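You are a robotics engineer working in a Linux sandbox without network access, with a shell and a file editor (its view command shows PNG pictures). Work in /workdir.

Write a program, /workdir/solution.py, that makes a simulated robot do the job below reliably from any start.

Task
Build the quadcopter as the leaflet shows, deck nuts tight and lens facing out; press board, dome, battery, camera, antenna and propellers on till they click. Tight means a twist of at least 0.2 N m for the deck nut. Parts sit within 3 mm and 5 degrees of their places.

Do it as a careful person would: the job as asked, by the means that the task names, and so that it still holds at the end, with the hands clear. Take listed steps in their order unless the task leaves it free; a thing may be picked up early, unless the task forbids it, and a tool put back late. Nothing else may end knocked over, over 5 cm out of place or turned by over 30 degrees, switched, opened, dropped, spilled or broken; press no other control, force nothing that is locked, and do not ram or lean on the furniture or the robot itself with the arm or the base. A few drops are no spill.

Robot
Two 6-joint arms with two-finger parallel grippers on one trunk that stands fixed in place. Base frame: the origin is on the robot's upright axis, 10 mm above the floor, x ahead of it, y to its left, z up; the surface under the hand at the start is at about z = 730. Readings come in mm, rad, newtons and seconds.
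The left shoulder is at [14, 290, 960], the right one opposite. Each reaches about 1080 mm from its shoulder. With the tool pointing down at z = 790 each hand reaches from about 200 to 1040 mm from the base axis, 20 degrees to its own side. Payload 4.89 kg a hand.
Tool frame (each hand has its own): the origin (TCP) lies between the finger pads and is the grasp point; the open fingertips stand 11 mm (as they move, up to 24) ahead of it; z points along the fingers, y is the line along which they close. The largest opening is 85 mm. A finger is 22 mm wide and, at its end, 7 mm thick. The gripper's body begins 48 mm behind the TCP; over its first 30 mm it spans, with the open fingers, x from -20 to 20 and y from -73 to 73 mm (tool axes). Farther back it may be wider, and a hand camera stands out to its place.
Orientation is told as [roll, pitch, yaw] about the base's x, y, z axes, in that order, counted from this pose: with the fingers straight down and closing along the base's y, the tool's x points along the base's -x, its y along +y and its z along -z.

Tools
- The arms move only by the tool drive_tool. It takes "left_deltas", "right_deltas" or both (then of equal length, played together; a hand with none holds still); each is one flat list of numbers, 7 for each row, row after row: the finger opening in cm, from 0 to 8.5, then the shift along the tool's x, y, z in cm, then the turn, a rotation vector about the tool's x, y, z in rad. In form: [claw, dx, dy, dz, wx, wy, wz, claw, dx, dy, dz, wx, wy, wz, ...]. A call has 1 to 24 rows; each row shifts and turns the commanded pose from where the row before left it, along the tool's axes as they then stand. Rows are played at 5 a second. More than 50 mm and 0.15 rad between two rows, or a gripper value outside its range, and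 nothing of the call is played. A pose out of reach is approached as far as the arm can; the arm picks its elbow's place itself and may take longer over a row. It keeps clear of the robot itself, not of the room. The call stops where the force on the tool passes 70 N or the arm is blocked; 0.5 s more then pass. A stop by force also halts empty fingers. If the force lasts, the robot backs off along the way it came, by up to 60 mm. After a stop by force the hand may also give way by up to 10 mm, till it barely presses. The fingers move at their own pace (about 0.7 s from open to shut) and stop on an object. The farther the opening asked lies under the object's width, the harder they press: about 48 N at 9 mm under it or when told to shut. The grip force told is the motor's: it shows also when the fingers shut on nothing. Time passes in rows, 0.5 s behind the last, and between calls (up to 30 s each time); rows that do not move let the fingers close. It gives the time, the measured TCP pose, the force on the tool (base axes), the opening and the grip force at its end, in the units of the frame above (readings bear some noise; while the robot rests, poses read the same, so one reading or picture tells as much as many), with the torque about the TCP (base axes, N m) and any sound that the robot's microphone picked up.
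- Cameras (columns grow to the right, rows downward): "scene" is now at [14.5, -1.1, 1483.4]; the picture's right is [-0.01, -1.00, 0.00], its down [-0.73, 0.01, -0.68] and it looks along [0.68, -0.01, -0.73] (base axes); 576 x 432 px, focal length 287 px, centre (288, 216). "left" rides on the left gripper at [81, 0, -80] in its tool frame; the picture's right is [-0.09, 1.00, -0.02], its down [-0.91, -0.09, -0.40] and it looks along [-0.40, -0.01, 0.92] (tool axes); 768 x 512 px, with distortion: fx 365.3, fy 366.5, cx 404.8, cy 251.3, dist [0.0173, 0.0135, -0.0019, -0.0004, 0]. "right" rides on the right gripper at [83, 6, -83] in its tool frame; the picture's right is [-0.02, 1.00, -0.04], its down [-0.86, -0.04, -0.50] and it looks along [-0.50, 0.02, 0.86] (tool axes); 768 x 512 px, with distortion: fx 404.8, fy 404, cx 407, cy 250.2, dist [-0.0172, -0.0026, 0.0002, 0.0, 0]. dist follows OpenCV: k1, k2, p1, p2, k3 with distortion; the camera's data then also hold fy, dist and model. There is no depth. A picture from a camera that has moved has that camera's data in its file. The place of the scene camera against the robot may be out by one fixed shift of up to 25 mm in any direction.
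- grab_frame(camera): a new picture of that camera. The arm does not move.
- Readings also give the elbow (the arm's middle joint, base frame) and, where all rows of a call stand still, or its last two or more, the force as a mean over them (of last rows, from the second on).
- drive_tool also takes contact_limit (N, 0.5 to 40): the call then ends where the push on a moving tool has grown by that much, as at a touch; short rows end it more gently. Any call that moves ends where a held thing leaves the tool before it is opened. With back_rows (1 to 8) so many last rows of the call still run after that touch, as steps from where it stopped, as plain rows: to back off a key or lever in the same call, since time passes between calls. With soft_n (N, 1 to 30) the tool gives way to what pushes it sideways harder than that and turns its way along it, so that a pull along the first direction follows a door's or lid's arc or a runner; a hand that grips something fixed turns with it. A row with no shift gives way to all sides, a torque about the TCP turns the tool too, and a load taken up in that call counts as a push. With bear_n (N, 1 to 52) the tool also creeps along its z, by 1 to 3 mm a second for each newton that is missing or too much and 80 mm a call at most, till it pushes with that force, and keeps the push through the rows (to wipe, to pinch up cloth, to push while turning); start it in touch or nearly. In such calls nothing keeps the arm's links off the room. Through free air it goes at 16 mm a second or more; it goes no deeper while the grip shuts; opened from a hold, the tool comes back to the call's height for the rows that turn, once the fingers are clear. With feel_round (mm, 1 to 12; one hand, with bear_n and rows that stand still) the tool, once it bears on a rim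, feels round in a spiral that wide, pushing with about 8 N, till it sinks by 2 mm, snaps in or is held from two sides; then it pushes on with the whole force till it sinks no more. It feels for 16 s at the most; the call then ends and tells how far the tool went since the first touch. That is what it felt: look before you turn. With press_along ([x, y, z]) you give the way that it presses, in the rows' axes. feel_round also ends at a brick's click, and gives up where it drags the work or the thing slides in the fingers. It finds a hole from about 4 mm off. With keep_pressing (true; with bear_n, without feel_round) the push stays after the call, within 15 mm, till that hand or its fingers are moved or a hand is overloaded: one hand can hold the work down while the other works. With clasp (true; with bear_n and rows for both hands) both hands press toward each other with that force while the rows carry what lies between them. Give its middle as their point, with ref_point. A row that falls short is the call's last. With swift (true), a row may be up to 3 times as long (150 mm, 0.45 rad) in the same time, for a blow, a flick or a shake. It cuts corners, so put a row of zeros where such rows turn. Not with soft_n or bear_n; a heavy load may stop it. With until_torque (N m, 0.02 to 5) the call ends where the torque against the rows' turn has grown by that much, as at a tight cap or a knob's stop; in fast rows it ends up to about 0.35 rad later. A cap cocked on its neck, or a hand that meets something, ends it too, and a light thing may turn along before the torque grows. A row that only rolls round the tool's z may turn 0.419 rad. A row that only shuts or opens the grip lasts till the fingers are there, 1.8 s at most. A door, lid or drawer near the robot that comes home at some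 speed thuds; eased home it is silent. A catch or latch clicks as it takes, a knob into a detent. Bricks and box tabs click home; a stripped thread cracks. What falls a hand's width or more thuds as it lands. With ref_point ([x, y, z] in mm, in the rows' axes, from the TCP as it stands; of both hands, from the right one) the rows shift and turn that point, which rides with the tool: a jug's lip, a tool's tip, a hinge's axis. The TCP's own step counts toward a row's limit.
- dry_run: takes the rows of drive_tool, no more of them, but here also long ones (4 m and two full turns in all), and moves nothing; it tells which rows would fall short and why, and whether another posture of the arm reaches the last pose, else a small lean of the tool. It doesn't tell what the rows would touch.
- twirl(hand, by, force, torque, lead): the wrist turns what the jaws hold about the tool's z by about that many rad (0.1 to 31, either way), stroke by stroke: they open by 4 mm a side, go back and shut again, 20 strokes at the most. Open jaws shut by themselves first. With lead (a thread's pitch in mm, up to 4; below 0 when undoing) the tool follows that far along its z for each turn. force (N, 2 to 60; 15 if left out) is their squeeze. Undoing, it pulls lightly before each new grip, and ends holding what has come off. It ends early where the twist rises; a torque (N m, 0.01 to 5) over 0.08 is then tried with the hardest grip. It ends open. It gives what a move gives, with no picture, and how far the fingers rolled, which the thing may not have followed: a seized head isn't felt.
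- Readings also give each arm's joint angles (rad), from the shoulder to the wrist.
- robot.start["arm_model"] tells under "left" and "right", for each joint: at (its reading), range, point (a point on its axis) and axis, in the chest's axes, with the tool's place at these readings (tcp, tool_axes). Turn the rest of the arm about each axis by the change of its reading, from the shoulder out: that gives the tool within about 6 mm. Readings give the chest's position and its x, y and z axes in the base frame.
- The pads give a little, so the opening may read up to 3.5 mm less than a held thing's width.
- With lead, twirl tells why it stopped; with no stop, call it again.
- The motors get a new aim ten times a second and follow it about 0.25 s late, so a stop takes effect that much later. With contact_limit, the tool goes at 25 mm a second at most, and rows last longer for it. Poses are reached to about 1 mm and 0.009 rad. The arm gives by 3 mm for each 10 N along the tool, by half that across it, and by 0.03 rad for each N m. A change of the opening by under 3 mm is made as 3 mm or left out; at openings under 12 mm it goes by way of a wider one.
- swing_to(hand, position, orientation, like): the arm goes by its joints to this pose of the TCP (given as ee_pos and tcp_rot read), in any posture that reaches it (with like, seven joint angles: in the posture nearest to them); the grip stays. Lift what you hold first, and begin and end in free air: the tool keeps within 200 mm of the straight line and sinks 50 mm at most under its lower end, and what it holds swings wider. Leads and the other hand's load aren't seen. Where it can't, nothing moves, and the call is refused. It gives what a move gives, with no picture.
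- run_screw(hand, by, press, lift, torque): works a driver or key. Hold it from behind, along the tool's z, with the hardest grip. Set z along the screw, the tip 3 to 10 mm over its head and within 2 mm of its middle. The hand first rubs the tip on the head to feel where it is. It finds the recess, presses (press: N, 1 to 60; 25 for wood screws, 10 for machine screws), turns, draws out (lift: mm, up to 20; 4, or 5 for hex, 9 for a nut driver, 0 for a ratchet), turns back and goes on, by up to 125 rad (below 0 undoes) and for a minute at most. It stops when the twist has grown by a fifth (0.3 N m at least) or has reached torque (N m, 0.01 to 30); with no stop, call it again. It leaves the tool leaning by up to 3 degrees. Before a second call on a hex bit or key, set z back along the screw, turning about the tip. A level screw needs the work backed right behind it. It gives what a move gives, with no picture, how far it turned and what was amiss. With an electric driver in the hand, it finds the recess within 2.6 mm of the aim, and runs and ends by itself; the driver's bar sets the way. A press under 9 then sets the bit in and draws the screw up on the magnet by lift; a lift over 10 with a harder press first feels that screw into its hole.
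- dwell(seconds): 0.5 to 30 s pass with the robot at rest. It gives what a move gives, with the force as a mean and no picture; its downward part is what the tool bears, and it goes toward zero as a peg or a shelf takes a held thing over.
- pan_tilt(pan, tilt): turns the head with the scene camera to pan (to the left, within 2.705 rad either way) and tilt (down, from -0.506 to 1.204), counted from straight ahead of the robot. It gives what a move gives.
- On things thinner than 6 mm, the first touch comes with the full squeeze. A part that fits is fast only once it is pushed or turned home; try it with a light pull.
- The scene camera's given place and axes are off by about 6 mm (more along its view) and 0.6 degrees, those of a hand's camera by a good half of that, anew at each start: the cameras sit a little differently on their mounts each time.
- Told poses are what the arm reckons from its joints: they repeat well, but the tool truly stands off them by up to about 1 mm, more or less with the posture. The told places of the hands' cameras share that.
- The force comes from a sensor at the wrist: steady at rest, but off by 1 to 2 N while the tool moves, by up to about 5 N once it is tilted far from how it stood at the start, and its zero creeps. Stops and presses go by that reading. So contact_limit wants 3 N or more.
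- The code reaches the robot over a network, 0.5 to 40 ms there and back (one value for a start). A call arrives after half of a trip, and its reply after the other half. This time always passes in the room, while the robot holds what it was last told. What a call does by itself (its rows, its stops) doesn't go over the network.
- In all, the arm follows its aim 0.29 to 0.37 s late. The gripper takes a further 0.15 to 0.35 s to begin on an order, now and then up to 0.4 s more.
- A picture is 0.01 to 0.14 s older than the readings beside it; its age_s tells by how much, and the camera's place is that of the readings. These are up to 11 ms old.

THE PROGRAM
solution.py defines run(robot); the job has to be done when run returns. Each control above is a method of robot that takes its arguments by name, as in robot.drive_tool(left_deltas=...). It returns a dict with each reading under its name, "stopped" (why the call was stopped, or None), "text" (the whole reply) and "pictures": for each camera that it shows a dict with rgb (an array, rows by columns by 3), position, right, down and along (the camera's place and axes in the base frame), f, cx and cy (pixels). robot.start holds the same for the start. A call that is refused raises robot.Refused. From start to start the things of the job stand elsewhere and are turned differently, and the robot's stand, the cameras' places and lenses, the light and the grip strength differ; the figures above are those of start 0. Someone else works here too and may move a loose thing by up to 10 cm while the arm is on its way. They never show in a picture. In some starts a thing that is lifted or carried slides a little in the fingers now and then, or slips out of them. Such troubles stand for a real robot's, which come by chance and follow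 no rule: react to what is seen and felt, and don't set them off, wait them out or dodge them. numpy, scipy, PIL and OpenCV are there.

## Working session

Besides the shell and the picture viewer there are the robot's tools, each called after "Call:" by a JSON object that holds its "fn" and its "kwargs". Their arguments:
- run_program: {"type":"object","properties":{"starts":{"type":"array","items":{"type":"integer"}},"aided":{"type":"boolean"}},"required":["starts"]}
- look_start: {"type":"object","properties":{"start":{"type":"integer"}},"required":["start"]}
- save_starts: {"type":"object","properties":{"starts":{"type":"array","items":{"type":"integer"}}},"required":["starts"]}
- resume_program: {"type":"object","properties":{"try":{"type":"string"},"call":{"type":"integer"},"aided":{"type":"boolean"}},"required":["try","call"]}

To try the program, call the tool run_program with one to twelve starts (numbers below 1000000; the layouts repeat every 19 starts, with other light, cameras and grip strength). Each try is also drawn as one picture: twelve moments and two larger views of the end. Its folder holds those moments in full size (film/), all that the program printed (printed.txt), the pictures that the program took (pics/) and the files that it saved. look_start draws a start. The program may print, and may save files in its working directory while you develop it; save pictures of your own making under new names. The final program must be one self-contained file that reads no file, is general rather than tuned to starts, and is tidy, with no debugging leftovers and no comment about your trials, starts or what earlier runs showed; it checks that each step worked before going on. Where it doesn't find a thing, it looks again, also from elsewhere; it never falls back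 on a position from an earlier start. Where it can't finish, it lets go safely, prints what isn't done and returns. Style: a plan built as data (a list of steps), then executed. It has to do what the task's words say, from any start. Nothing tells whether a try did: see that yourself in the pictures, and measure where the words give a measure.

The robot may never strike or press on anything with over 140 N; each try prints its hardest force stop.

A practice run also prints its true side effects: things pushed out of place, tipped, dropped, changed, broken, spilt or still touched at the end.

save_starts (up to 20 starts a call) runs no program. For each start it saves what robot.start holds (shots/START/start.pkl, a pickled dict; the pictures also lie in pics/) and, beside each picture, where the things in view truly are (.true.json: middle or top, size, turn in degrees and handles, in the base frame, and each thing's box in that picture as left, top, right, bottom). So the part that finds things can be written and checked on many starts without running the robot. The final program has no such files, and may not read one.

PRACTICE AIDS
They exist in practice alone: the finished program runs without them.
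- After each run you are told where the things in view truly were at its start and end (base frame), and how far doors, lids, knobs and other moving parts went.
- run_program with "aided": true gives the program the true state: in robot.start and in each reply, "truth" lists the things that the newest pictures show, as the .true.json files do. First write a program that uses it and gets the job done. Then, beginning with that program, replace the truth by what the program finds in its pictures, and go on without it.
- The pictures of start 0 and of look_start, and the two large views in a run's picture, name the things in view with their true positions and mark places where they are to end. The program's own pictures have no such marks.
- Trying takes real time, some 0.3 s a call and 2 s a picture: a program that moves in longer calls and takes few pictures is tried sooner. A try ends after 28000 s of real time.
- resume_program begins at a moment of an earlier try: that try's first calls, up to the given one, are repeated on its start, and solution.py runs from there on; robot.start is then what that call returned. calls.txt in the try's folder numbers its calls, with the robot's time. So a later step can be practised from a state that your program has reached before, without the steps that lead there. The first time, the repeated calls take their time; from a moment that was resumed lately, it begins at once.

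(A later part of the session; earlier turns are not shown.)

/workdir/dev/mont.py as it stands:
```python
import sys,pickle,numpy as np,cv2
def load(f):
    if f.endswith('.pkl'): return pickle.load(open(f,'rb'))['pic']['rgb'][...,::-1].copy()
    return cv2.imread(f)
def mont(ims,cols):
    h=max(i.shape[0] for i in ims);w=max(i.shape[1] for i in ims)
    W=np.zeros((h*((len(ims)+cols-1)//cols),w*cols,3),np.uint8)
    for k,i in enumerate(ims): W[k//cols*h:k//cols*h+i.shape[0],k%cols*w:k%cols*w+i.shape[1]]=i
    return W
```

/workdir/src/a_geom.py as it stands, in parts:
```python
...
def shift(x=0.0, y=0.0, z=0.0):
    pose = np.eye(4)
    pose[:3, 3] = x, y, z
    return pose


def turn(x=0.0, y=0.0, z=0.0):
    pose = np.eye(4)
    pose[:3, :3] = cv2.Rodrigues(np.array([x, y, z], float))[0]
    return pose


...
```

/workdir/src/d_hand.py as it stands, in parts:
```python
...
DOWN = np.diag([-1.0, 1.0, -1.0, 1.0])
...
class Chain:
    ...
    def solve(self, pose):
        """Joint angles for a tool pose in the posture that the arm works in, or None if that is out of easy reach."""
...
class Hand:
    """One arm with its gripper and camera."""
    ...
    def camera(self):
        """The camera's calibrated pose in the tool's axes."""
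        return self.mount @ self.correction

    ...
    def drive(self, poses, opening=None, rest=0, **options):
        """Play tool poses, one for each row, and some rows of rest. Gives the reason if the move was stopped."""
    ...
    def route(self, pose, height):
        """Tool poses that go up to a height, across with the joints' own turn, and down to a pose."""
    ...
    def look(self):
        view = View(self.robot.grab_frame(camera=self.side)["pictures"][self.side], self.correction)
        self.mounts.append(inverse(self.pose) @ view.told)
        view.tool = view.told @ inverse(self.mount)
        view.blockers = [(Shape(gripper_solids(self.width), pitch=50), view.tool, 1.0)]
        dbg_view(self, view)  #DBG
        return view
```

```bash
cd /workdir && cat src/c_view.py src/d_hand.py
```

```text
# ----------------------------------------------------------------------------
# Pictures, and fitting shapes to their edges
# ----------------------------------------------------------------------------


def sample(image, pixels, mode=cv2.INTER_LINEAR):
    """The image's values at pixels of any array shape; zero outside it."""
    flat = np.asarray(pixels, np.float32).reshape(-1, 2)
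    padded = np.resize(flat, (-(-len(flat) // 1024), 1024, 2))
    values = cv2.remap(image, padded, None, mode).reshape(-1, *image.shape[2:])
    return values[:len(flat)].reshape(pixels.shape[:-1] + image.shape[2:])


class View:
    """One picture with its camera's pose, and the bodies (shape, pose, swell) that block the sight."""

    def __init__(self, picture, correction=np.eye(4)):
        self.rgb = np.ascontiguousarray(picture["rgb"], np.float32)
        u, _, v = np.linalg.svd(np.column_stack([picture["right"], picture["down"], picture["along"]]))
        self.told = shift(*picture["position"])
        self.told[:3, :3] = u @ v
        self.pose = self.told @ correction
        self.focal = np.array([picture["f"], picture.get("fy", picture["f"])])
        self.centre = np.array([picture["cx"], picture["cy"]])
        self.lens = np.asarray(picture.get("dist", np.zeros(5)), float)
        self.blockers = []
        self.fields = {}

    @property
    def eye(self):
        return self.pose[:3, 3]

    def project(self, points, camera=None):
        local = apply(inverse(self.pose if camera is None else camera), points)
        depth = np.maximum(local[..., 2], 1.0)
        x, y = np.clip(local[..., 0] / depth, -1.6, 1.6), np.clip(local[..., 1] / depth, -1.2, 1.2)
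        k1, k2, p1, p2, k3 = self.lens
        r2 = x * x + y * y
        radial = 1 + r2 * (k1 + r2 * (k2 + r2 * k3))
        bent = (x * radial + 2 * p1 * x * y + p2 * (r2 + 2 * x * x), y * radial + p1 * (r2 + 2 * y * y) + 2 * p2 * x * y)
        return np.stack(bent, -1) * self.focal + self.centre

    def onto_plane(self, pixels, z):
        """Where the rays through the pixels meet the level plane at height z."""
        flat = (np.asarray(pixels, float).reshape(-1, 1, 2) - self.centre) / self.focal
        straight = cv2.undistortPoints(flat, np.eye(3), self.lens)[:, 0]
        rays = np.c_[straight, np.ones(len(straight))] @ self.pose[:3, :3].T
        points = self.eye + rays * ((z - self.eye[2]) / np.minimum(rays[:, 2:], -1e-3))
        return points.reshape(np.shape(pixels)[:-1] + (3,))

    def sees(self, points, others=(), border=4):
        """Which points are inside the picture and not behind a blocker or one of the other bodies."""
        pixels = self.project(points)
        seen = ((pixels > border) & (pixels < np.array(self.rgb.shape[1::-1]) - 1 - border)).all(-1)
        for shape, pose, swell in [*self.blockers, *others]:
            if seen.any():
                back = inverse(pose)
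                seen[seen] = ~shape.hides(apply(back, points[seen]), apply(back, self.eye), swell)
        return seen

    def edges_of(self, shape, pose, others=()):
        index = shape.seen_edges(apply(inverse(pose), self.eye))
        return index[self.sees(apply(pose, shape.points[index]), others)]

    def trace(self, shape, pose, index):
        """Pixels of a shape's edge points, and the edges' normals in the picture."""
        pixels = self.project(apply(pose, shape.points[index]))
        along = unit(self.project(apply(pose, shape.points[index] + 0.1 * shape.tangents[index])) - pixels)
        return pixels, np.c_[-along[:, 1], along[:, 0]]

    def edge_field(self, blur):
        """Cosine and sine of twice the edge normal's angle, scaled by the edge's (saturating) strength."""
        if blur not in self.fields:
            if blur:
                self.fields[blur] = cv2.GaussianBlur(self.edge_field(0), (0, 0), blur)
            else:
                smooth = cv2.GaussianBlur(self.rgb, (0, 0), 0.6)
                gx, gy = (cv2.Scharr(smooth, -1, dx, 1 - dx, scale=1 / 32) for dx in (1, 0))
                xx, xy, yy = (gx * gx).mean(2), (gx * gy).mean(2), (gy * gy).mean(2)
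                strength = xx + yy
                level = 0.5 * (strength + cv2.dilate(strength, np.ones((3, 3)))) + 25
                self.fields[0] = np.dstack([xx - yy, 2 * xy]) / level[..., None]
        return self.fields[blur]

    def agreement(self, pixels, normals, blur=0):
        """From -1 to 1: how well the picture's edges run along the given ones."""
        values = sample(self.edge_field(blur), pixels)
        return values[..., 0] * (normals[:, 0] ** 2 - normals[:, 1] ** 2) + values[..., 1] * 2 * normals.prod(1)

    def nearest_edges(self, pixels, normals, reach):
        """For each pixel, the offset along its normal to the likeliest edge, and a confidence from 0 to 1."""
        steps = np.arange(-reach - 1.5, reach + 1.75, 0.5)
        along = np.c_[normals[:, 1], -normals[:, 0]]
        grid = pixels[:, None] + normals[:, None] * steps[:, None]
        profile = sum(sample(self.rgb, grid + side * along[:, None], cv2.INTER_CUBIC) for side in (-1, 0, 1)) / 3
        slope = np.sqrt(((profile[:, 3:] - profile[:, :-3]) ** 2).mean(2)) / 1.5
        places = steps[1:-4] + 0.75
        before, peak, after = slope[:, :-2], slope[:, 1:-1], slope[:, 2:]
        merit = np.where((peak >= before) & (peak > after), np.sqrt(peak) * np.exp(-(places / reach) ** 2), 0)
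        best = np.arange(len(pixels)), merit.argmax(1)
        bend = np.minimum(before[best] + after[best] - 2 * peak[best], -1e-6)
        offset = places[best[1]] + 0.25 * np.clip((before[best] - after[best]) / bend, -1, 1)
        return offset, (merit[best] > 0) * peak[best] ** 2 / (peak[best] ** 2 + 64)


@dataclass
class Match:
    """Edge points of a shape, and the lines in one picture on which they should lie."""
    view: View
    index: np.ndarray
    points: np.ndarray
    targets: np.ndarray
    normals: np.ndarray
    weights: np.ndarray

    @classmethod
    def find(cls, view, shape, pose, reach, others=()):
        index = view.edges_of(shape, pose, others)
        if len(index) < 6:
            return None
        pixels, normals = view.trace(shape, pose, index)
        offset, confidence = view.nearest_edges(pixels, normals, reach)
        targets = pixels + offset[:, None] * normals
        return cls(view, index, shape.points[index], targets, normals, confidence * shape.weights[index])

    def misses(self, points, camera=None):
        return ((self.view.project(points, camera) - self.targets) * self.normals).sum(1)


def gauss_newton(misses, weights, guess, spread, slack):
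    """Minimise the misses (pixels), toning down those over the slack, with a prior of the given spread about zero."""
    for _ in range(3):
        miss = misses(guess)
        rates = np.column_stack([(misses(guess + 1e-4 * step) - miss) / 1e-4 for step in np.eye(len(guess))])
        trust = weights ** 2 / (1 + (miss / slack) ** 2)
        guess = guess - np.linalg.solve((rates.T * trust) @ rates + np.diag(spread ** -2.0), (rates.T * trust) @ miss + guess / spread ** 2)
    return guess


def about(pivot, six):
    """The motion that shifts along and turns about the pivot's axes."""
    return pivot @ nudge(six) @ inverse(pivot)


def pivot_of(shape, pose, axes=None):
    pivot = np.eye(4) if axes is None else axes.copy()
    pivot[:3, 3] = apply(pose, shape.middle)
    return pivot


def align(views, shape, pose, span, step, swing=0.0, others=(), axes=None):
    """Search a grid of shifts along the axes' x and y, and turns about their z, for the best edge agreement."""
    pivot = pivot_of(shape, pose, axes)
    offsets = np.arange(-np.ceil(span / step), np.ceil(span / step) + 1) * step
    grid = np.stack(np.meshgrid(offsets, offsets), -1).reshape(-1, 2).astype(np.float32)
    turns = int(np.ceil(swing * shape.radius / step / 1.5))
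    seen = [(view, view.edges_of(shape, pose, others)) for view in views]
    seen = [(view, index[::1 + len(index) // 300]) for view, index in seen if len(index) > 5]
    best = -np.inf, pose
    for angle in np.linspace(-swing, swing, 2 * turns + 1) if seen else ():
        turned = about(pivot, [0, 0, 0, 0, 0, angle]) @ pose
        total = 0
        for view, index in seen:
            pixels, normals = view.trace(shape, turned, index)
            points = apply(turned, shape.points[index])
            rates = np.stack([view.project(points + pivot[:3, k]) - pixels for k in (0, 1)]).astype(np.float32)
            moved = pixels.astype(np.float32) + np.tensordot(grid, rates, 1)
            blur = int(np.clip(round(0.45 * step * float(norm(rates).mean())), 0, 3))
            total = total + view.agreement(moved, normals, blur).sum(1)
        if total.max() > best[0]:
            best = total.max(), about(pivot, [*grid[total.argmax()], 0, 0, 0, angle]) @ pose
    return best[1]


def refine(views, bodies, spread, reaches=(3, 2, 1.5), others=(), axes=None, prior=None):
    """Move rigidly joined bodies (shape, pose) onto the pictures' edges and give the first one's pose.
    The spread is the uncertainty of the prior pose, along and about the axes."""
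    shape, pose = bodies[0]
    prior = pose if prior is None else prior
    pivot = pivot_of(shape, prior, axes)
    start = inverse(pivot) @ pose @ inverse(prior) @ pivot
    six = np.r_[start[:3, 3], rotvec(start)]
    bodies = [(body, prior @ inverse(pose) @ place) for body, place in bodies]
    spread = np.asarray(spread, float)
    for reach in reaches:
        moved = [(body, about(pivot, six) @ place, -0.1) for body, place in bodies]
        matches = [(Match.find(view, body, moved[k][1], reach, [*others, *moved[:k], *moved[k + 1:]]), place)
                   for view in views for k, (body, place) in enumerate(bodies)]
        matches = [(match, apply(place, match.points)) for match, place in matches if match]
        if not matches:
            break

        def misses(trial):
            motion = about(pivot, trial)
            return np.concatenate([match.misses(apply(motion, points)) for match, points in matches])

        six = gauss_newton(misses, np.concatenate([match.weights for match, _ in matches]), six, spread, reach / 3)
    return about(pivot, six) @ prior


def edge_score(views, shape, pose, others=()):
    """Mean agreement of the shape's visible edges with the pictures; zero if too little of it is in sight."""
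    values = []
    for view in views:
        index = view.edges_of(shape, pose, others)
        if len(index) > 12:
            values.append(view.agreement(*view.trace(shape, pose, index)))
    return float(np.concatenate(values).mean()) if values else 0.0


# ----------------------------------------------------------------------------
# The hands
# ----------------------------------------------------------------------------

DOWN = np.diag([-1.0, 1.0, -1.0, 1.0])
WIDE = 85.0
GIVE = np.array([0.17, 0.17, 0.38])  # mm per newton, along the tool's axes


class Setback(Exception):
    """Something did not go as planned; the step is tried afresh."""


def fingertip(opening):
    """How far the fingertips stand ahead of the TCP."""
    return float(np.interp(opening, [0, 20, 30, 40, 50, 60, 70, 85], [23.6, 23.6, 23.1, 22.1, 20.7, 18.7, 16.1, 10.8]))


def gripper_solids(opening):
    tip, half = fingertip(opening), opening / 2
    solids = [lathe([(38, -190), (38, -90)], sides=12), np.vstack([oblong(16, 42, -90), oblong(16, 42, -70), oblong(16, 22, -48)])]
    for sign in SIGNS:
        solids.append(block(11, 3.3, tip - 38, tip, (0, sign * (half + 3.3))))
        solids.append(block(9, 3.2, tip - 42, tip - 6.5, (0, sign * (half + 9.8))))
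        link = [(half, tip - 38), (half + 13, tip - 39), (half + 29, tip - 44), (half + 31, tip - 55),
                (62 + 0.2 * half, -62 - 0.6 * half), (8, -70)]
        solids.append(np.array([(x, sign * y, z) for x in (-18, 18) for y, z in link]))
    return solids


class Chain:
    """An arm's kinematics."""

    def __init__(self, model, chest):
        self.used = np.flatnonzero(norm(np.array(model["axis"])) > 0.5)
        self.at, self.limits = np.array(model["at"])[self.used], np.array(model["range"])[self.used]
        self.points = apply(chest, np.array(model["point"])[self.used])
        self.axes = unit(np.array(model["axis"])[self.used] @ chest[:3, :3].T)
        self.tool = chest @ shift(*model["tcp"]) @ turn(*rotvec(np.array(model["tool_axes"]).T))

    def forward(self, joints):
        motion, points, axes = np.eye(4), [], []
        for point, axis, angle in zip(self.points, self.axes, joints - self.at):
            points.append(apply(motion, point))
            axes.append(motion[:3, :3] @ axis)
            step = turn(*axis * angle)
            step[:3, 3] = point - step[:3, :3] @ point
            motion = motion @ step
        return motion @ self.tool, np.array(points), np.array(axes)

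    def solve(self, pose):
        """Joint angles for a tool pose in the posture that the arm works in, or None if that is out of easy reach."""
        joints = self.at.copy()
        for _ in range(30):
            tool, points, axes = self.forward(joints)
            error = np.r_[(pose[:3, 3] - tool[:3, 3]) / 400, np.cross(tool[:3, 2], pose[:3, 2])]
            if norm(error) < 1e-3:
                break
            rates = np.c_[np.cross(axes, tool[:3, 3] - points) / 400, axes].T
            step = rates.T @ np.linalg.solve(rates @ rates.T + 1e-3 * np.eye(6), error)
            joints += step * min(1.0, 0.5 / np.abs(step).max())
        else:
            return None
        joints[-1] = wrap(joints[-1] + heading(inverse(tool) @ pose) * np.sign(axes[-1] @ tool[:3, 2]))
        inside = ((joints > self.limits[:, 0] + 0.1) & (joints < self.limits[:, 1] - 0.1)).all()
        return joints if inside and np.sin(joints[2]) > 0.3 and np.sin(joints[4]) > 0.4 else None


class Hand:
    """One arm with its gripper and camera."""

    def __init__(self, robot, side):
        self.robot, self.side, self.reply = robot, side, robot.start
        self.chain = Chain(robot.start["arm_model"][side], shift(*robot.start["chest position"]))
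        self.aim = self.pose
        self.opening = WIDE
        self.correction = np.eye(4)
        self.mounts = [inverse(self.pose) @ View(robot.start["pictures"][side]).told]
        self.heard = ""

    def reading(self, name):
        return np.array(self.reply[f"{self.side}_{name}"], float)

    @property
    def pose(self):
        angles = Rotation.from_euler("xyz", self.reading("tcp_rot")).as_rotvec()
        return shift(*self.reading("ee_pos")) @ turn(*angles) @ DOWN

    @property
    def width(self):
        return float(self.reading("grip_width"))

    @property
    def force(self):
        return self.reading("ft_force")

    @property
    def mount(self):
        """The camera's told pose in the tool's axes."""
        mean = np.mean(self.mounts[:12], axis=0)
        return shift(*mean[:3, 3]) @ turn(*rotvec(mean))

    @property
    def camera(self):
        """The camera's calibrated pose in the tool's axes."""
        return self.mount @ self.correction

    def take(self, reply):
        self.reply = reply
        self.heard += " ".join(line for line in reply["text"].lower().splitlines() if "sound" in line or "heard" in line)
        dbg_reply(self, reply)  #DBG
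        return reply["stopped"]

    def drive(self, poses, opening=None, rest=0, **options):
        """Play tool poses, one for each row, and some rows of rest. Gives the reason if the move was stopped."""
        if opening is not None:
            self.opening = float(np.clip(opening, 0, WIDE))
        poses = list(poses) or [self.aim]
        poses += poses[-1:] * rest
        stopped = None
        for chunk in np.array_split(poses, -(-len(poses) // 24)):
            rows = []
            for pose in chunk:
                step = inverse(self.aim) @ pose
                rows += [self.opening / 10, *step[:3, 3] / 10, *rotvec(step)]
                self.aim = pose
            stopped = self.take(self.robot.drive_tool(**{f"{self.side}_deltas": [float(x) for x in rows]}, **options))
            if stopped:
                break
        if stopped or "bear_n" in options or "soft_n" in options:
            self.resync()
        elif norm(self.force) < 5:
            distance, angle = apart(self.aim, self.pose)
            miss = inverse(self.aim) @ self.pose
            self.aim = self.aim @ shift(*miss[:3, 3] * (1 if distance > 1.5 else 0.3)) @ turn(*rotvec(miss) * (1 if angle > 0.012 else 0.3))
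        return stopped

    def resync(self):
        """Take the commanded pose from the readings, allowing for how far the arm gives."""
        push = -self.pose[:3, :3].T @ self.force
        self.aim = self.pose @ shift(*GIVE * push * (norm(push) > 4))

    def line(self, pose, speed=200.0, **options):
        """Move straight to a tool pose, at a speed in mm a second."""
        start = self.aim
        spin = rotvec(inverse(start) @ pose)
        way = pose[:3, 3] - start[:3, 3]
        rows = int(max(1, np.ceil(max(norm(way) * 5 / speed, norm(spin) / 0.14))))
        return self.drive([shift(*way * t) @ start @ turn(*spin * t) for t in np.arange(1, rows + 1) / rows], **options)

    def rise(self, height, **options):
        return self.line(shift(z=height) @ self.aim, **options)

    def grip(self, opening):
        self.drive([], opening, rest=3)

    def route(self, pose, height):
        """Tool poses that go up to a height, across with the joints' own turn, and down to a pose."""
        goal = self.chain.solve(pose)
        if goal is None:
            raise Setback("a pose is out of reach")
        now = self.reading("joint angles")[self.chain.used]
        first, last = (shift(z=max(0.0, height - end[2, 3])) @ end for end in (self.aim, pose))
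        misses = [rotvec(inverse(self.chain.forward(joints)[0]) @ end) for joints, end in ((now, first), (goal, last))]
        fine = [shift(z=z) @ self.aim for z in np.arange(0, first[2, 3] - self.aim[2, 3], 3.0)]
        for t in np.linspace(0, 1, int(3 + max(apart(first, last)[0] / 4, np.abs(goal - now).sum() / 0.02))):
            between = self.chain.forward(now + t * (goal - now))[0] @ turn(*(1 - t) * misses[0] + t * misses[1])
            between[:3, 3] = (1 - t) * first[:3, 3] + t * last[:3, 3]
            fine.append(between)
        fine += [shift(z=z) @ pose for z in np.arange(0, last[2, 3] - pose[2, 3], 3.0)[::-1]]
        rows = [self.aim]
        for here, ahead in zip(fine, fine[1:]):
            distance, angle = apart(rows[-1], ahead)
            if distance > 45 or angle > 0.145 or abs(ahead[2, 3] - rows[-1][2, 3]) > 25:
                rows.append(here)
        return rows[1:] + [pose]

    def look(self):
        view = View(self.robot.grab_frame(camera=self.side)["pictures"][self.side], self.correction)
        self.mounts.append(inverse(self.pose) @ view.told)
        view.tool = view.told @ inverse(self.mount)
        view.blockers = [(Shape(gripper_solids(self.width), pitch=50), view.tool, 1.0)]
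        dbg_view(self, view)  #DBG
        return view
```

```bash
cd /workdir && cat dev/dbg.py dev/t1.py dev/tools.py
```

```text
import pickle as _pk, time as _tm
_N=[0];_C=[0]
def dbg(*a):
    with np.printoptions(suppress=True,precision=2,linewidth=250):
        print(f'[{_C[0]}]',*[round(float(x),3) if isinstance(x,(float,np.floating)) else x for x in a],flush=True)
def dbg_reply(h,r):
    _C[0]+=1
    ex={k:v for k,v in r.items() if k not in h.robot.start and 'allow' not in k and 'mean force' not in k and k!='truth' and not k.startswith('stopped in')}
    dbg('    .',h.side[0],r['clock'],h.reading('ee_pos'),'F',h.force,'Tz',h.reading('torque')[2],'w',h.width,r[h.side+'_grasp_force'],(r['stopped'] or '')[:90],ex or '')
def dbg_view(h,v):
    _C[0]+=1;_N[0]+=1;v.n=_C[0]
    _pk.dump(dict(png=cv2.imencode('.png',v.rgb.astype(np.uint8))[1],told=v.told,pose=v.pose,focal=v.focal,centre=v.centre,lens=v.lens,tool=v.tool,width=h.width,side=h.side),open(f'v{_C[0]:04d}.pkl','wb'))
def P6(T): return np.r_[T[:3,3],np.degrees(rotvec(T))]

def run(robot):
    S=0.981;ZT=730.6;d=np.radians
    mk=lambda f,*a:Shape(*f(*a),scale=S)
    SH=dict(frame=mk(frame_solids),arm=mk(arm_solids),plate=mk(plate_solids),nut=mk(nut_solids),board=mk(board_solids),dome=mk(dome_solids),batt=mk(battery_solids),cam=mk(camera_solids),ant=mk(antenna_solids),yp=mk(propeller_solids,-1),rp=mk(propeller_solids,1))
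    L=Hand(robot,'left');h=Hand(robot,'right')
    h.correction=nudge([-1.27,-7.62,0.89,2.99e-3,-4.79e-3,3.14e-3])
    def go(h,p,**k): h.drive(h.route(p,ZT+110),rest=1,**k)
    go(L,shift(300,600,950)@DOWN)
    def G(x,tz,w,yaw): return shift(x*S,0,tz*S+fingertip(w*S))@turn(z=yaw)@DOWN
    def pick(n,pose,g,w):
        sh=SH[n];sp=[5,5,.5,.004,.004,.2] if n!='arm' else [5,5,1,.05,.05,.2]
        T=pose@g;c=apply(pose,sh.middle);Tl=turn(z=heading(T@DOWN))@DOWN
        Tl[:3,3]=c+[0,0,185]-Tl[:3,:3]@h.camera[:3,3]+Tl[:3,0]*15
        while h.chain.solve(Tl) is None: Tl[:2,3]-=15*unit(Tl[:2,3]-[60,-420])
        go(h,Tl,opening=w*S+12);A=h.look()
        p=align([A],sh,pose,4,1,.05);p=refine([A],[(sh,p)],sp,prior=pose);dbg(n,'A',P6(p),edge_score([A],sh,p))
        go(h,p@g@shift(z=-25));B=h.look()
        p=refine([A,B],[(sh,p)],sp,prior=pose);dbg(n,'AB',P6(p),edge_score([B],sh,p))
        h.line(p@g,contact_limit=5);h.grip(0);C=h.look()
        p=refine([C],[(sh,p)],[1,2,.1,.004,.004,.1],axes=C.tool);held=inverse(C.tool)@p
        dbg(n,'C',P6(p),edge_score([C],sh,p),'inhand',P6(g@held))
        h.rise(25,speed=60)
        return held
    def lmove(a,b,yaw,tz,w,dyaw=0):
        T=lambda p,y:shift(*p,ZT+tz+fingertip(w))@turn(z=d(y))@DOWN
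        go(L,T(a,yaw),opening=w+14);L.grip(0);go(L,T(b,yaw+dyaw));L.grip(w+14)
    lmove((847.3,103.3),(600,50),-34,2,27);lmove((650.3,261.8),(700,120),0,4,20)
    lmove((692,376),(690,180),64,9,16,-64)
    go(L,shift(300,600,950)@DOWN)
    fr=shift(854.9,-78.9,ZT)@turn(z=d(-7.55))
    g=G(-8,3,70,0);held=pick('frame',fr,g,70)
    fr=shift(800,-70,ZT)@turn(z=d(-7.55))
    fr=shift(832,-112,ZT)@turn(z=d(-12))
    go(h,shift(z=8)@fr@inverse(held));h.line(shift(z=-2)@fr@inverse(held),contact_limit=4);h.grip(80);h.rise(30)
    built=[(SH['frame'],np.eye(4))]
    def mount(n,pose,g,w,seat,lead,press=0,nut=False):
        nonlocal fr
        dbg('=====',n)
        seat=seat.copy();seat[:3,3]*=S;sh=SH[n]
        gs=[g,g@turn(z=np.pi)]
        g=min(gs,key=lambda g:max(9 if q is None else abs(q[-1]) for q in (h.chain.solve(pose@g),h.chain.solve(fr@seat@g))))
        held=pick(n,pose,g,w)
        go(h,shift(z=lead+14)@fr@seat@inverse(held));V=h.look()
        oth=[(sh,V.tool@held,1.0)]
        f2=align([V],SH['frame'],fr,4,1,.03,others=oth+[(s,fr@p,0) for s,p in built[1:]])
        fr=refine([V],[(s,f2@p) for s,p in built],[5,5,.5,.002,.002,.1],others=oth,prior=shift(fr[0,3],fr[1,3],ZT)@turn(z=heading(fr)))
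        p=refine([V],[(sh,V.tool@held)],[1,1,.1,.004,.004,.1],axes=V.tool);h2=inverse(V.tool)@p
        dbg('frame',P6(fr),edge_score([V],SH['frame'],fr,oth),'held change',P6(inverse(held)@h2),edge_score([V],sh,p));held=h2
        T=fr@seat@inverse(held)
        gap=lambda:P6(inverse(fr@seat)@h.pose@held)
        h.line(shift(z=lead+2)@T,speed=40,rest=1);dbg('above',gap())
        h.line(shift(z=-2)@T,speed=8,contact_limit=4,rest=1);dbg('gap',gap())
        if nut:
            h.drive([],rest=5,bear_n=4);dbg('gap',gap())
            r=robot.twirl(hand='right',by=31,force=20,torque=0.3,lead=0.8);h.take(r);h.resync();dbg('gap',gap())
            h.opening=h.width
        elif press:
            for f in (10,20,30,40,50):
                h.heard='';h.drive([],rest=7,bear_n=f);dbg('press',f,gap(),h.heard)
                if 'click' in h.heard:break
            h.line(h.pose,speed=60)
        h.grip(w*S+8);h.line(h.aim@shift(z=-45),speed=100,rest=1);V=h.look()
        f2=align([V],SH['frame'],fr,4,1,.2 if nut else .03,others=[(s,fr@p,0) for s,p in built[1:]])
        fr=refine([V],[(s,f2@p) for s,p in built],[5,5,.5,.002,.002,.1],others=[(sh,f2@seat,1)])
        p=refine([V],[(sh,fr@seat)],[.3,.3,3,.05,.05,.1]);dbg('AFTER',n,P6(fr),P6(inverse(fr@seat)@p),edge_score([V],sh,p))
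        built.append((sh,seat))
    def armp(x,y,a): return shift(x,y,ZT)@turn(z=d(a))@shift(-36.7,0,2.1)@turn(y=d(-8.9))
    flat=lambda x,y,a:shift(x,y,ZT)@turn(z=d(a))
    aseat=lambda a:turn(z=d(a))@shift(30.5,0,14)
    mount('arm',armp(770,58,-91),G(48,1,16,0),16,aseat(135),7.5)
    mount('arm',armp(676,31,-19),G(48,1,16,0),16,aseat(45),7.5)
    mount('arm',armp(690,180,0),G(48,1,16,0),16,aseat(-45),7.5)
    mount('cam',flat(782,-212.4,169.5),G(0,7,20,0),20,shift(68,0,14),4.8,press=1)
    mount('arm',armp(547,11,92),G(48,1,16,0),16,aseat(-135),7.5)
    mount('plate',flat(676,-112,-45.6),G(0,.8,56,0),56,shift(0,0,22),10.5)
    mount('board',flat(600,50,-34),G(0,1.5,28,0),28,shift(0,0,31),6,press=1)
    mount('dome',flat(572,-195,0),G(0,4,50,0),50,shift(0,0,27),5,press=1)
    mount('batt',flat(741,-334,108),G(0,7,56,-np.pi/2),56,shift(-69,0,14)@turn(z=np.pi/2),4.8,press=1)
    mount('yp',flat(680.8,-250.4,-25),G(0,1.5,16,0),16,turn(z=d(45))@shift(-110,0,38.2),7.8,press=1)
    mount('nut',flat(700,120,0),G(0,5,20,0),20,shift(-39,0,27),5.5,nut=True)
import pickle,glob,inspect,sys,json
sys.path.append('/workdir/dev')
from mont import mont
np.set_printoptions(suppress=True,precision=2,linewidth=200)
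def overlay(v,bodies,size=400,pad=8,dots=True):
    px=[v.trace(s,p,v.edges_of(s,p))[0] for s,p in bodies]
    a=np.vstack(px)
    if len(a)==0: return np.zeros((size,size,3),np.uint8)
    c=(a.min(0)+a.max(0))/2;r=(a.max(0)-a.min(0)).max()/2+pad;k=size/2/r
    M=np.array([[k,0,size/2-k*c[0]],[0,k,size/2-k*c[1]]])
    im=cv2.warpAffine(np.ascontiguousarray(v.rgb[...,::-1]).clip(0,255).astype(np.uint8),M,(size,size),flags=cv2.INTER_CUBIC)
    for q,col in zip(px,itertools.cycle([(255,0,255),(0,255,0),(255,255,0),(0,128,255)])):
        for u in q@M[:,:2].T+M[:,2]:
            if dots: cv2.circle(im,(int(round(u[0]*4)),int(round(u[1]*4))),3,col,-1,cv2.LINE_AA,2)
    return im
```

View /workdir/start0/pics/000_scene.png

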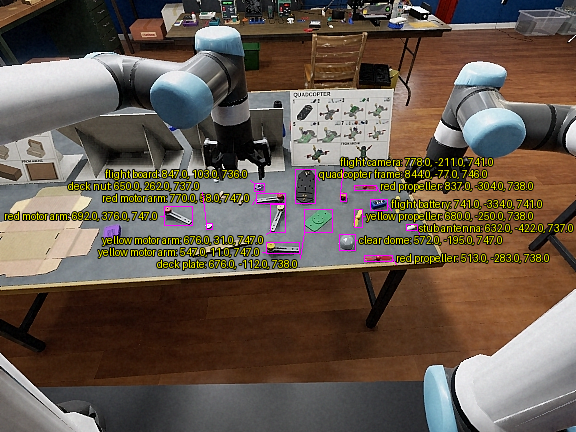

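```bash
cd /workdir && cat dev/mont.py dev/cal0.py; head -40 dev/tab.txt; ls shots/0 shots/0/pics; cat shots/0/pics/*scene.true.json | head -c 2500
```

```text
import sys,pickle,numpy as np,cv2
def load(f):
    if f.endswith('.pkl'): return pickle.load(open(f,'rb'))['pic']['rgb'][...,::-1].copy()
    return cv2.imread(f)
def mont(ims,cols):
    h=max(i.shape[0] for i in ims);w=max(i.shape[1] for i in ims)
    W=np.zeros((h*((len(ims)+cols-1)//cols),w*cols,3),np.uint8)
    for k,i in enumerate(ims): W[k//cols*h:k//cols*h+i.shape[0],k%cols*w:k%cols*w+i.shape[1]]=i
    return W
import pickle,glob,numpy as np,cv2
from scipy.spatial.transform import Rotation as Rot
from scipy.optimize import least_squares
def L(f):
    d=pickle.load(open(f,'rb'));p=d['pic']
    R=np.stack([p['right'],p['down'],p['along']],1);u,_,v=np.linalg.svd(R);p['R']=u@v
    p['K']=np.array([[p['f'],0,p['cx']],[0,p['fy'],p['cy']],[0,0,1]]);p['pose']=d['pose'];p['name']=f
    return p
def proj(p,X,c=np.zeros(6)):
    R=p['R']@Rot.from_rotvec(c[3:6]).as_matrix();t=p['position']+p['R']@c[:3]
    K=p['K'].copy()
    if len(c)>6: K[0,0]*=1+c[6];K[1,1]*=1+c[6];K[0,2]+=c[7];K[1,2]+=c[8]
    return cv2.projectPoints((np.atleast_2d(X)-t)@R,np.zeros(3),np.zeros(3),K,p['dist'])[0][:,0]
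if __name__=='__main__':
    V=[L(f) for f in sorted(glob.glob('runs/00[34]_start0/frame*.pkl'))]
    a=np.radians(83);Rf=Rot.from_euler('z',a).as_matrix()
    X0=np.array([[-5,57,13],[5,57,13],[-5,-76,13],[5,-76,13]])@Rf.T+[844,-77,730]
    obs=[]
    for i,p in enumerate(V):
        pp,RR=p['pose'];print(p['name'],(RR.T@(p['position']-pp)).round(1))
        im=p['rgb'].astype(float)
        s=np.minimum(im[...,0],im[...,1])
        tp=cv2.morphologyEx(s,cv2.MORPH_TOPHAT,np.ones((21,21)))
        n,lab,st,ce=cv2.connectedComponentsWithStats((tp>45).astype(np.uint8))
        ok=[k for k in range(1,n) if 40<st[k,4]<500 and st[k,4]>0.4*st[k,2]*st[k,3]]
        uv=proj(p,X0)
        for pair in [(0,1),(2,3)]:
            m=uv[list(pair)].mean(0);ks=sorted(ok,key=lambda k:np.linalg.norm(ce[k]-m))[:2]
            d=uv[pair[1]]-uv[pair[0]];ks.sort(key=lambda k:ce[k]@d)
            if np.linalg.norm(ce[ks[1]]-ce[ks[0]]-d)<5:
                for j,k in zip(pair,ks): obs.append((i,j,ce[k]))
    print(len(obs))
    for nc in (6,9):
        def res(x): return np.concatenate([proj(V[i],x[nc:].reshape(-1,3)[j],x[:nc])[0]-u for i,j,u in obs])
        r=least_squares(res,np.r_[np.zeros(nc),X0.ravel()],loss='soft_l1',f_scale=1)
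        np.set_printoptions(suppress=True,precision=4,linewidth=200)
        print(r.x[:nc],r.x[nc:].reshape(-1,3).round(2))
        e=res(r.x).reshape(-1,2)
        for i in range(len(V)): print(i,e[[k for k,o in enumerate(obs) if o[0]==i]].round(1).ravel())
start 0 16
   clear dome         [572, -195, 747] [49, 49, 33] -22 0 [730, 763] 
   deck nut           [650, 262, 737] [20, 20, 14] 72 0 [730, 744] 
   deck nut           [885, 273, 737] [20, 20, 14] -125 0 [730, 744] 
   deck plate         [676, -112, 738] [55, 100, 15] -135 0 [730, 745] 
   flight battery     [741, -334, 741] [55, 23, 20] 108 0 [730, 751] 
   flight board       [847, 103, 736] [27, 27, 11] -124 0 [730, 741] 
   flight camera      [778, -211, 741] [20, 28, 21] -100 0 [730, 752] 
   quadcopter frame   [844, -77, 746] [68, 182, 32] 83 0 [730, 762] 
   red motor arm      [692, 376, 747] [105, 27, 45] 64 9 [717, 777] 
   red motor arm      [770, 58, 747] [105, 27, 45] -91 9 [717, 777] 
   red propeller      [513, -283, 738] [88, 16, 16] -89 0 [730, 746] 
   red propeller      [837, -304, 738] [88, 16, 16] -93 0 [730, 746] 
   stub antenna       [632, -422, 737] [15, 15, 33] 111 94 [729, 745] 
   yellow motor arm   [547, 11, 747] [105, 27, 45] 92 9 [717, 777] 
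   yellow motor arm   [676, 31, 747] [105, 27, 45] -19 9 [717, 777] 
   yellow propeller   [680, -250, 738] [88, 16, 16] -25 0 [730, 746] 
start 1 16
   clear dome         [500, -472, 758] [50, 50, 34] -176 0 [741, 775] 
   deck nut           [505, -626, 748] [20, 20, 14] -174 0 [741, 755] 
   deck nut           [656, -18, 748] [20, 20, 14] -118 0 [741, 755] 
   deck plate         [539, -61, 749] [55, 101, 15] -160 0 [741, 756] 
   flight battery     [430, -501, 752] [55, 24, 21] 5 0 [741, 762] 
   flight board       [724, -240, 747] [28, 28, 11] 24 0 [741, 752] 
   flight camera      [529, -565, 752] [20, 29, 22] -14 0 [741, 763] 
   quadcopter frame   [655, -160, 757] [69, 184, 32] -99 0 [741, 773] 
   red motor arm      [527, -202, 759] [107, 28, 45] -91 9 [728, 789] 
   red motor arm      [654, 181, 759] [107, 28, 45] 169 9 [728, 789] 
   red propeller      [719, -476, 750] [89, 16, 16] -123 0 [741, 758] 
   red propeller      [771, -300, 750] [89, 16, 16] -5 0 [741, 758] 
   stub antenna       [849, -156, 748] [15, 15, 34] 77 94 [740, 757] 
   yellow motor arm   [662, 85, 759] [107, 28, 45] -85 9 [728, 789] 
   yellow motor arm   [849, 112, 759] [107, 28, 45] 97 9 [728, 789] 
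   yellow propeller   [681, -562, 750] [89, 16, 16] -7 0 [741, 758] 
start 2 16
   clear dome         [804, -70, 747] [47, 47, 32] 168 0 [731, 762] 
   deck nut           [502, -260, 737] [19, 19, 13] 35 0 [731, 744] 
   deck nut           [802, 151, 737] [19, 19, 13] -155 0 [731, 744] 
   deck plate         [732, 36, 745] [52, 95, 14] -121 14 [730, 761] 
   flight battery     [491, -190, 740] [52, 22, 20] 63 0 [731, 750] 
shots/0:
pics
start.pkl

shots/0/pics:
000_left.json
000_left.png
000_left.true.json
000_right.json
000_right.png
000_right.true.json
000_scene.json
000_scene.png
000_scene.true.json
{"time_s": 0.0, "things": [{"name": "quadcopter frame", "centre": [844.0, -77.0, 746.0], "size": [68.0, 182.0, 32.0], "yaw": 83.0, "tilt": 0, "foot_top_z": [730.0, 762.0], "box": [295, 169, 315, 203]}, {"name": "red motor arm", "centre": [692.0, 376.0, 747.0], "size": [105.0, 27.0, 45.0], "yaw": 64.0, "tilt": 9, "foot_top_z": [717.0, 777.0], "box": [164, 206, 192, 225]}, {"name": "yellow motor arm", "centre": [676.0, 31.0, 747.0], "size": [105.0, 27.0, 45.0], "yaw": -19.0, "tilt": 9, "foot_top_z": [717.0, 777.0], "box": [270, 204, 285, 232]}, {"name": "red motor arm", "centre": [770.0, 58.0, 747.0], "size": [105.0, 27.0, 45.0], "yaw": -91.0, "tilt": 9, "foot_top_z": [717.0, 777.0], "box": [256, 193, 285, 203]}, {"name": "yellow motor arm", "centre": [547.0, 11.0, 747.0], "size": [105.0, 27.0, 45.0], "yaw": 92.0, "tilt": 9, "foot_top_z": [717.0, 777.0], "box": [266, 242, 299, 253]}, {"name": "deck plate", "centre": [676.0, -112.0, 738.0], "size": [55.0, 100.0, 15.0], "yaw": -135.0, "tilt": 0, "foot_top_z": [730.0, 745.0], "box": [304, 209, 332, 232]}, {"name": "deck nut", "centre": [885.0, 273.0, 737.0], "size": [20.0, 20.0, 14.0], "yaw": -125.0, "tilt": 0, "foot_top_z": [730.0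, 744.0]}, {"name": "deck nut", "centre": [650.0, 262.0, 737.0], "size": [20.0, 20.0, 14.0], "yaw": 72.0, "tilt": 0, "foot_top_z": [730.0, 744.0], "box": [206, 223, 212, 229]}, {"name": "flight board", "centre": [847.0, 103.0, 736.0], "size": [27.0, 27.0, 11.0], "yaw": -124.0, "tilt": 0, "foot_top_z": [730.0, 741.0], "box": [254, 183, 264, 191]}, {"name": "clear dome", "centre": [572.0, -195.0, 747.0], "size": [49.0, 49.0, 33.0], "yaw": -22.0, "tilt": 0, "foot_top_z": [730.0, 763.0], "box": [339, 234, 355, 250]}, {"name": "flight battery", "centre": [741.0, -334.0, 741.0], "size": [55.0, 23.0, 20.0], "yaw": 108.0, "tilt": 0, "foot_top_z": [730.0, 751.0], "box": [370, 199, 387, 210]}, {"name": "flight camera", "centre": [778.0, -211.0, 741.0], "size": [20.0, 28.0, 21.0], "yaw": -100.0, "tilt": 0, "foot_top_z": [730.0, 752.0], "box": [340, 193, 346, 201]}, {"name": "stub antenna", "centre": [632.0, -422.0, 737.0], "size": [15.0, 15.0, 33.0], "yaw": 111.0, "tilt": 94, "foot_top_z": [729.0, 745.0], "box": [406, 224, 417, 230]}, {"name": "red propeller", "centre": [513.0, -283.0, 738.0], "size": [88.0, 16.0, 16.0], "yaw": -89.0, "tilt": 0, "foot_top_z": [730.0, 746.0], "box": [364, 255, 392, 261]}, {"name": "yellow propeller", "centre": [680.0, -250.0, 738.0], "size": [88.0, 16.0, 16.0], "
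```

```bash
cd /workdir && ls v runs/003_start0 runs/004_start0 runs/005_start0 | head -100; python3 -c "
import sys;sys.path.append('dev')
from mont import *
ims=[]
for n in (0,1,2):
    d=pickle.load(open(f'shots/{n}/start.pkl','rb'))
    for c in ('left','right'): ims.append(d['pictures'][c]['rgb'][...,::-1])
cv2.imwrite('v/m1.png',mont(ims,2))
print(d.keys()); print({k:(v if k!='rgb' else 0) for k,v in d['pictures']['left'].items()})
"
```

```text
runs/003_start0:
ant0.pkl
ant1.pkl
arm0.pkl
arm1.pkl
batt0.pkl
batt1.pkl
board0.pkl
board1.pkl
calls.txt
cam0.pkl
cam1.pkl
dome0.pkl
dome1.pkl
film
film.png
frame0.pkl
frame1.pkl
frame2.pkl
frame3.pkl
leaf0.pkl
leaf1.pkl
leaf2.pkl
leaf3.pkl
leaf4.pkl
pics
plate0.pkl
plate1.pkl
printed.txt
prop0.pkl
prop1.pkl
solution.py

runs/004_start0:
ant0.pkl
ant1.pkl
ant2.pkl
ant3.pkl
arm0.pkl
arm1.pkl
arm2.pkl
arm3.pkl
batt0.pkl
batt1.pkl
batt2.pkl
board0.pkl
board1.pkl
board2.pkl
calls.txt
cam0.pkl
cam1.pkl
cam2.pkl
dome0.pkl
dome1.pkl
dome2.pkl
film
film.png
frame0.pkl
frame1.pkl
frame2.pkl
frame3.pkl
frame4.pkl
frame5.pkl
frame6.pkl
frame7.pkl
frame8.pkl
frame9.pkl
leaf0.pkl
leaf1.pkl
leaf2.pkl
leaf3.pkl
leaf4.pkl
leaf5.pkl
nut0.pkl
nut1.pkl
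nut2.pkl
pics
plate0.pkl
plate1.pkl
plate2.pkl
plate3.pkl
printed.txt
prop0.pkl
prop1.pkl
prop2.pkl
solution.py

runs/005_start0:
calls.txt
film
film.png
g_front0.pkl
g_front20.pkl
g_front40.pkl
g_front60.pkl
g_front85.pkl
g_side85.pkl
own0.pkl
own20.pkl
own40.pkl
dict_keys(['stopped', 'text', 'clock', 'left_ee_pos', 'left_tcp_rot', 'left_ft_force', 'left_torque', 'left_grip_width', 'left_grasp_force', 'left_joint angles', 'left_elbow', 'right_ee_pos', 'right_tcp_rot', 'right_ft_force', 'right_torque', 'right_grip_width', 'right_grasp_force', 'right_joint angles', 'right_elbow', 'chest position', 'chest axes', 'head pan, tilt', 'pictures', 'arm_model'])
{'position': array([ 419.3,  245. , 1137.8]), 'right': array([-0.0027,  0.9992, -0.0406]), 'down': array([0.8738, 0.0222, 0.4859]), 'along': array([ 0.4864, -0.0342, -0.8731]), 'f': 344.9, 'cx': 387.9, 'cy': 258.1, 'fy': 344.3, 'dist': array([ 0.0154, -0.0189, -0.0001,  0.0009,  0.    ]), 'model': 'radial', 'age_s': 0.032, 'rgb': 0}
```

View /workdir/v/m1.png

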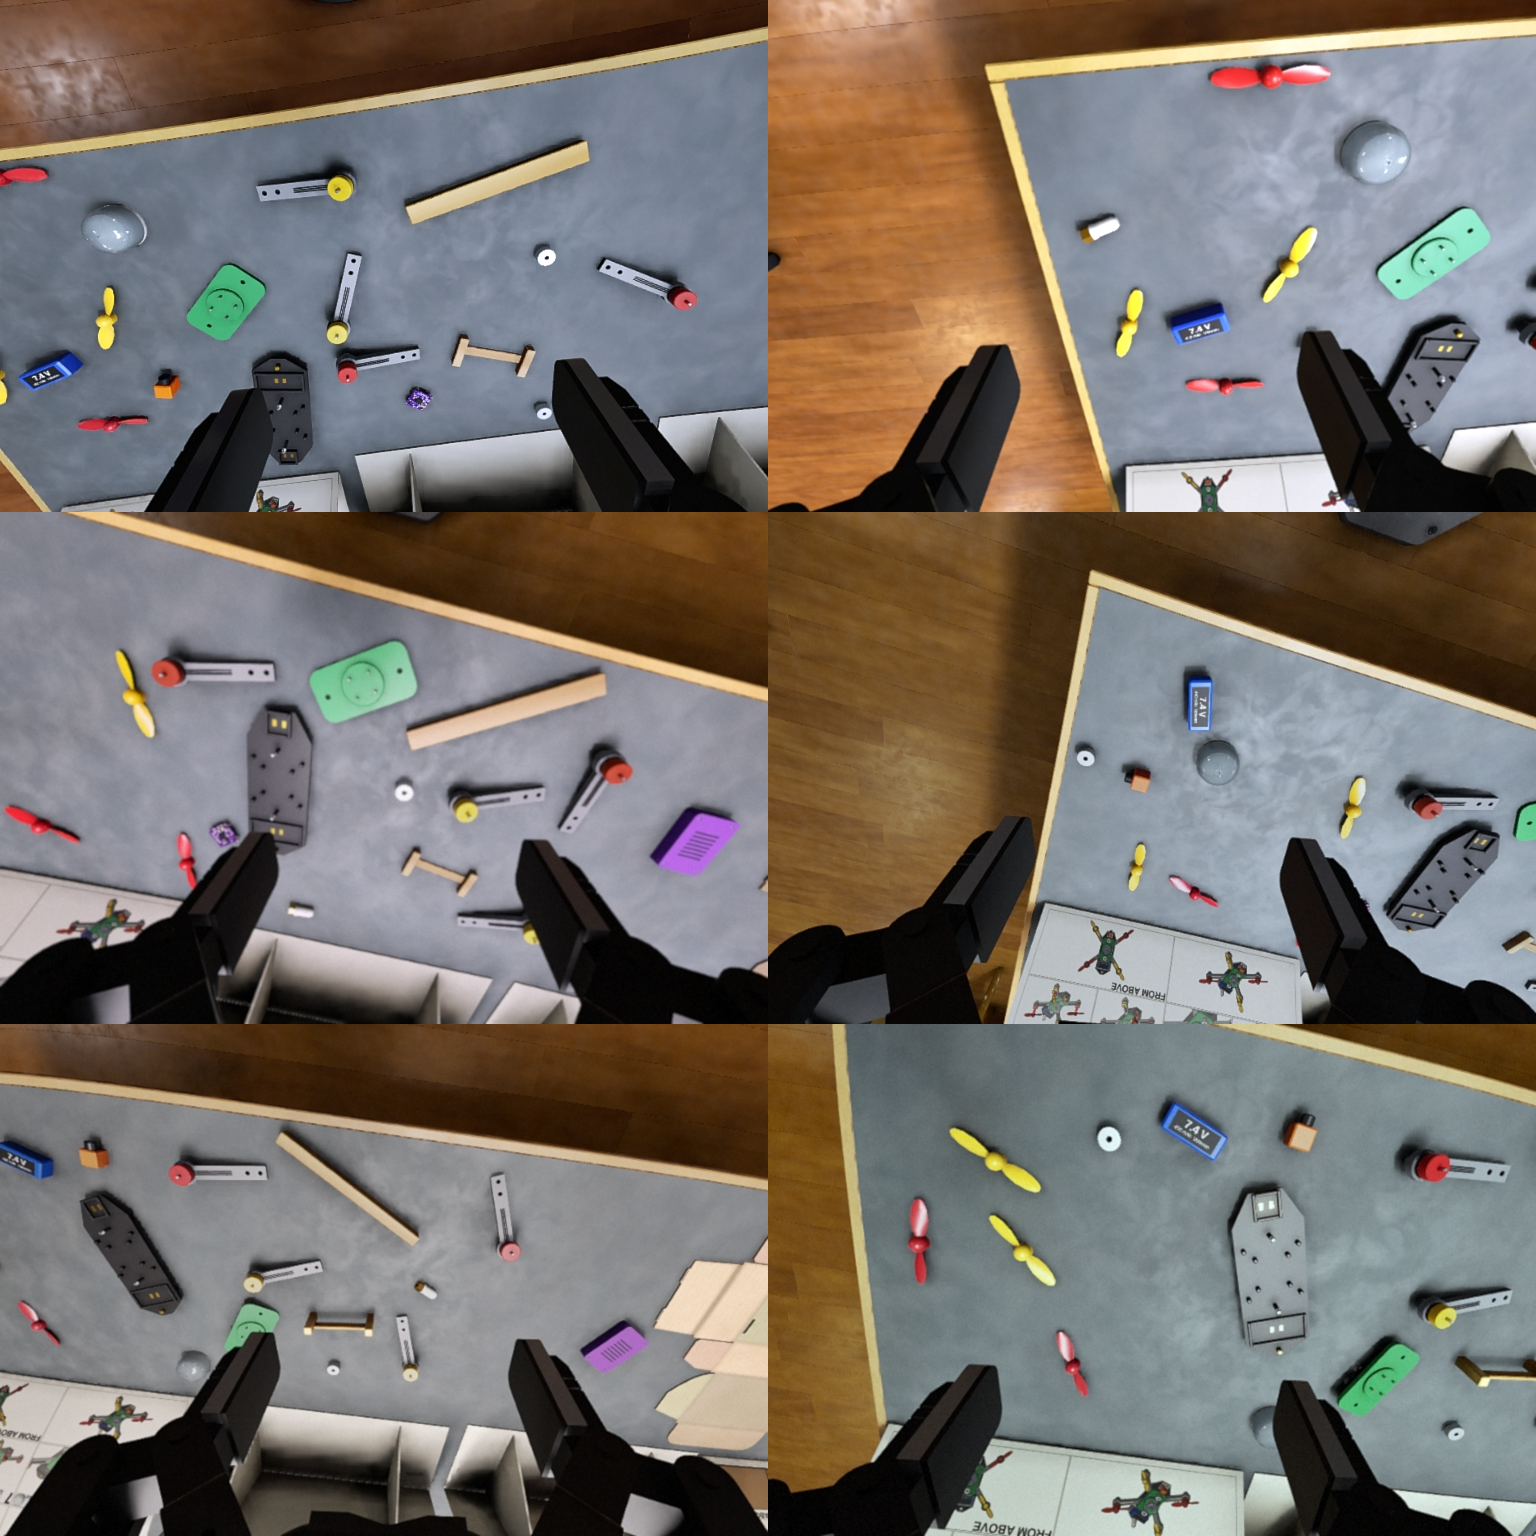

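```bash
cd /workdir && cat > dev/t2.py <<'EOF'

SIGHT = np.array([-np.sin(0.28), 0.0, np.cos(0.28)])
def viewpoint(h,target,distance,yaw,pitch=0.0,roll=0.0):
    pose=turn(z=yaw)@DOWN@turn(roll,pitch,0)
    pose[:3,3]=target-pose[:3,:3]@(h.camera[:3,3]+distance*SIGHT)
    return pose
def run(robot):
    H={s:Hand(robot,s) for s in ('left','right')};sg=dict(left=1,right=-1)
    tr=robot.start['truth'];tr=tr['things'] if isinstance(tr,dict) else tr
    _pk.dump(robot.start,open('start.pkl','wb'))
    seen=list(tr)
    def go(h,p,z=1010): h.drive(h.route(p,z),rest=1)
    def park(h): go(h,shift(330,560*sg[h.side],1020)@DOWN)
    real=robot.grab_frame
    class R:
        def __getattr__(s,k): return getattr(robot,k)
        def grab_frame(s,**k):
            r=real(**k);t=r.get('truth',[]);seen.extend(t['things'] if isinstance(t,dict) else t);return r
    for h in H.values(): h.robot=R()
    log=[]
    park(H['left'])
    for s in ('right','left'):
        h=H[s]
        for x,y in ((700,420),(700,150),(690,-120),(480,-60),(480,220),(480,500)):
            go(h,shift(x,y*sg[s],1020)@DOWN);log.append(('survey',h.look().n))
        if s=='right':
            go(h,shift(600,-250,1020)@DOWN@turn(y=-0.5));log.append(('leaf',h.look().n))
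        park(h)
    f=[t for t in seen if 'frame' in t['name']][-1];c=np.array(f['centre'])
    for s in ('right','left'):
        h=H[s];n=0
        for yaw,pitch,roll in ((-1.5,0,0),(-0.7,-0.4,0),(0,0.25,0),(0.7,-0.4,0),(1.5,0,0)):
            p=viewpoint(h,c,220,yaw,pitch,roll)
            for k in range(30):
                if h.chain.solve(p) is not None and p[0,3]<760: break
                p=shift(-12,12*sg[s] if h.chain.solve(p) is None else 0,12)@p
            if h.chain.solve(p) is None: continue
            go(h,p,1000);log.append(('cal',h.look().n))
        park(h)
    _pk.dump((log,seen),open('log.pkl','wb'))
    print('\n'*60)
EOF
cat src/a_geom.py src/b_parts.py src/c_view.py src/d_hand.py dev/dbg.py dev/t2.py > solution.py
python3 - <<'EOF'
import pickle,numpy as np
exec(open('/workdir/solution.py').read())
class Rb: start=pickle.load(open('/workdir/shots/0/start.pkl','rb'))
np.set_printoptions(suppress=True,precision=2)
for s,g in (('left',1),('right',-1)):
    h=Hand(Rb,s)
    for x,y in ((700,420),(700,150),(690,-120),(480,-60),(480,220),(480,500),(330,560)): print(h.chain.solve(shift(x,y*g,1020)@DOWN))
    print((DOWN@turn(y=-.5)@h.camera)[:3,2])
EOF
```

```text
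[-0.21  0.35  1.47  1.82  1.57 -0.21]
[0.21 0.48 1.28 1.76 1.57 0.21]
[0.55 0.88 0.61 1.49 1.57 0.55]
[0.64 0.35 1.48 1.82 1.57 0.64]
[ 0.15 -0.06  1.95  1.89  1.57  0.15]
[-0.51 -0.16  2.04  1.88  1.57 -0.51]
[-0.93 -0.53  2.27  1.74  1.57 -0.93]
[ 0.79 -0.02 -0.62]
[-0.21  0.35  1.47  1.82  1.57 -0.21]
[0.21 0.48 1.28 1.76 1.57 0.21]
[0.55 0.88 0.61 1.49 1.57 0.55]
[0.64 0.35 1.48 1.82 1.57 0.64]
[ 0.15 -0.06  1.95  1.89  1.57  0.15]
[-0.51 -0.16  2.04  1.88  1.57 -0.51]
[-0.93 -0.53  2.26  1.74  1.57 -0.93]
[ 0.86  0.02 -0.52]
```

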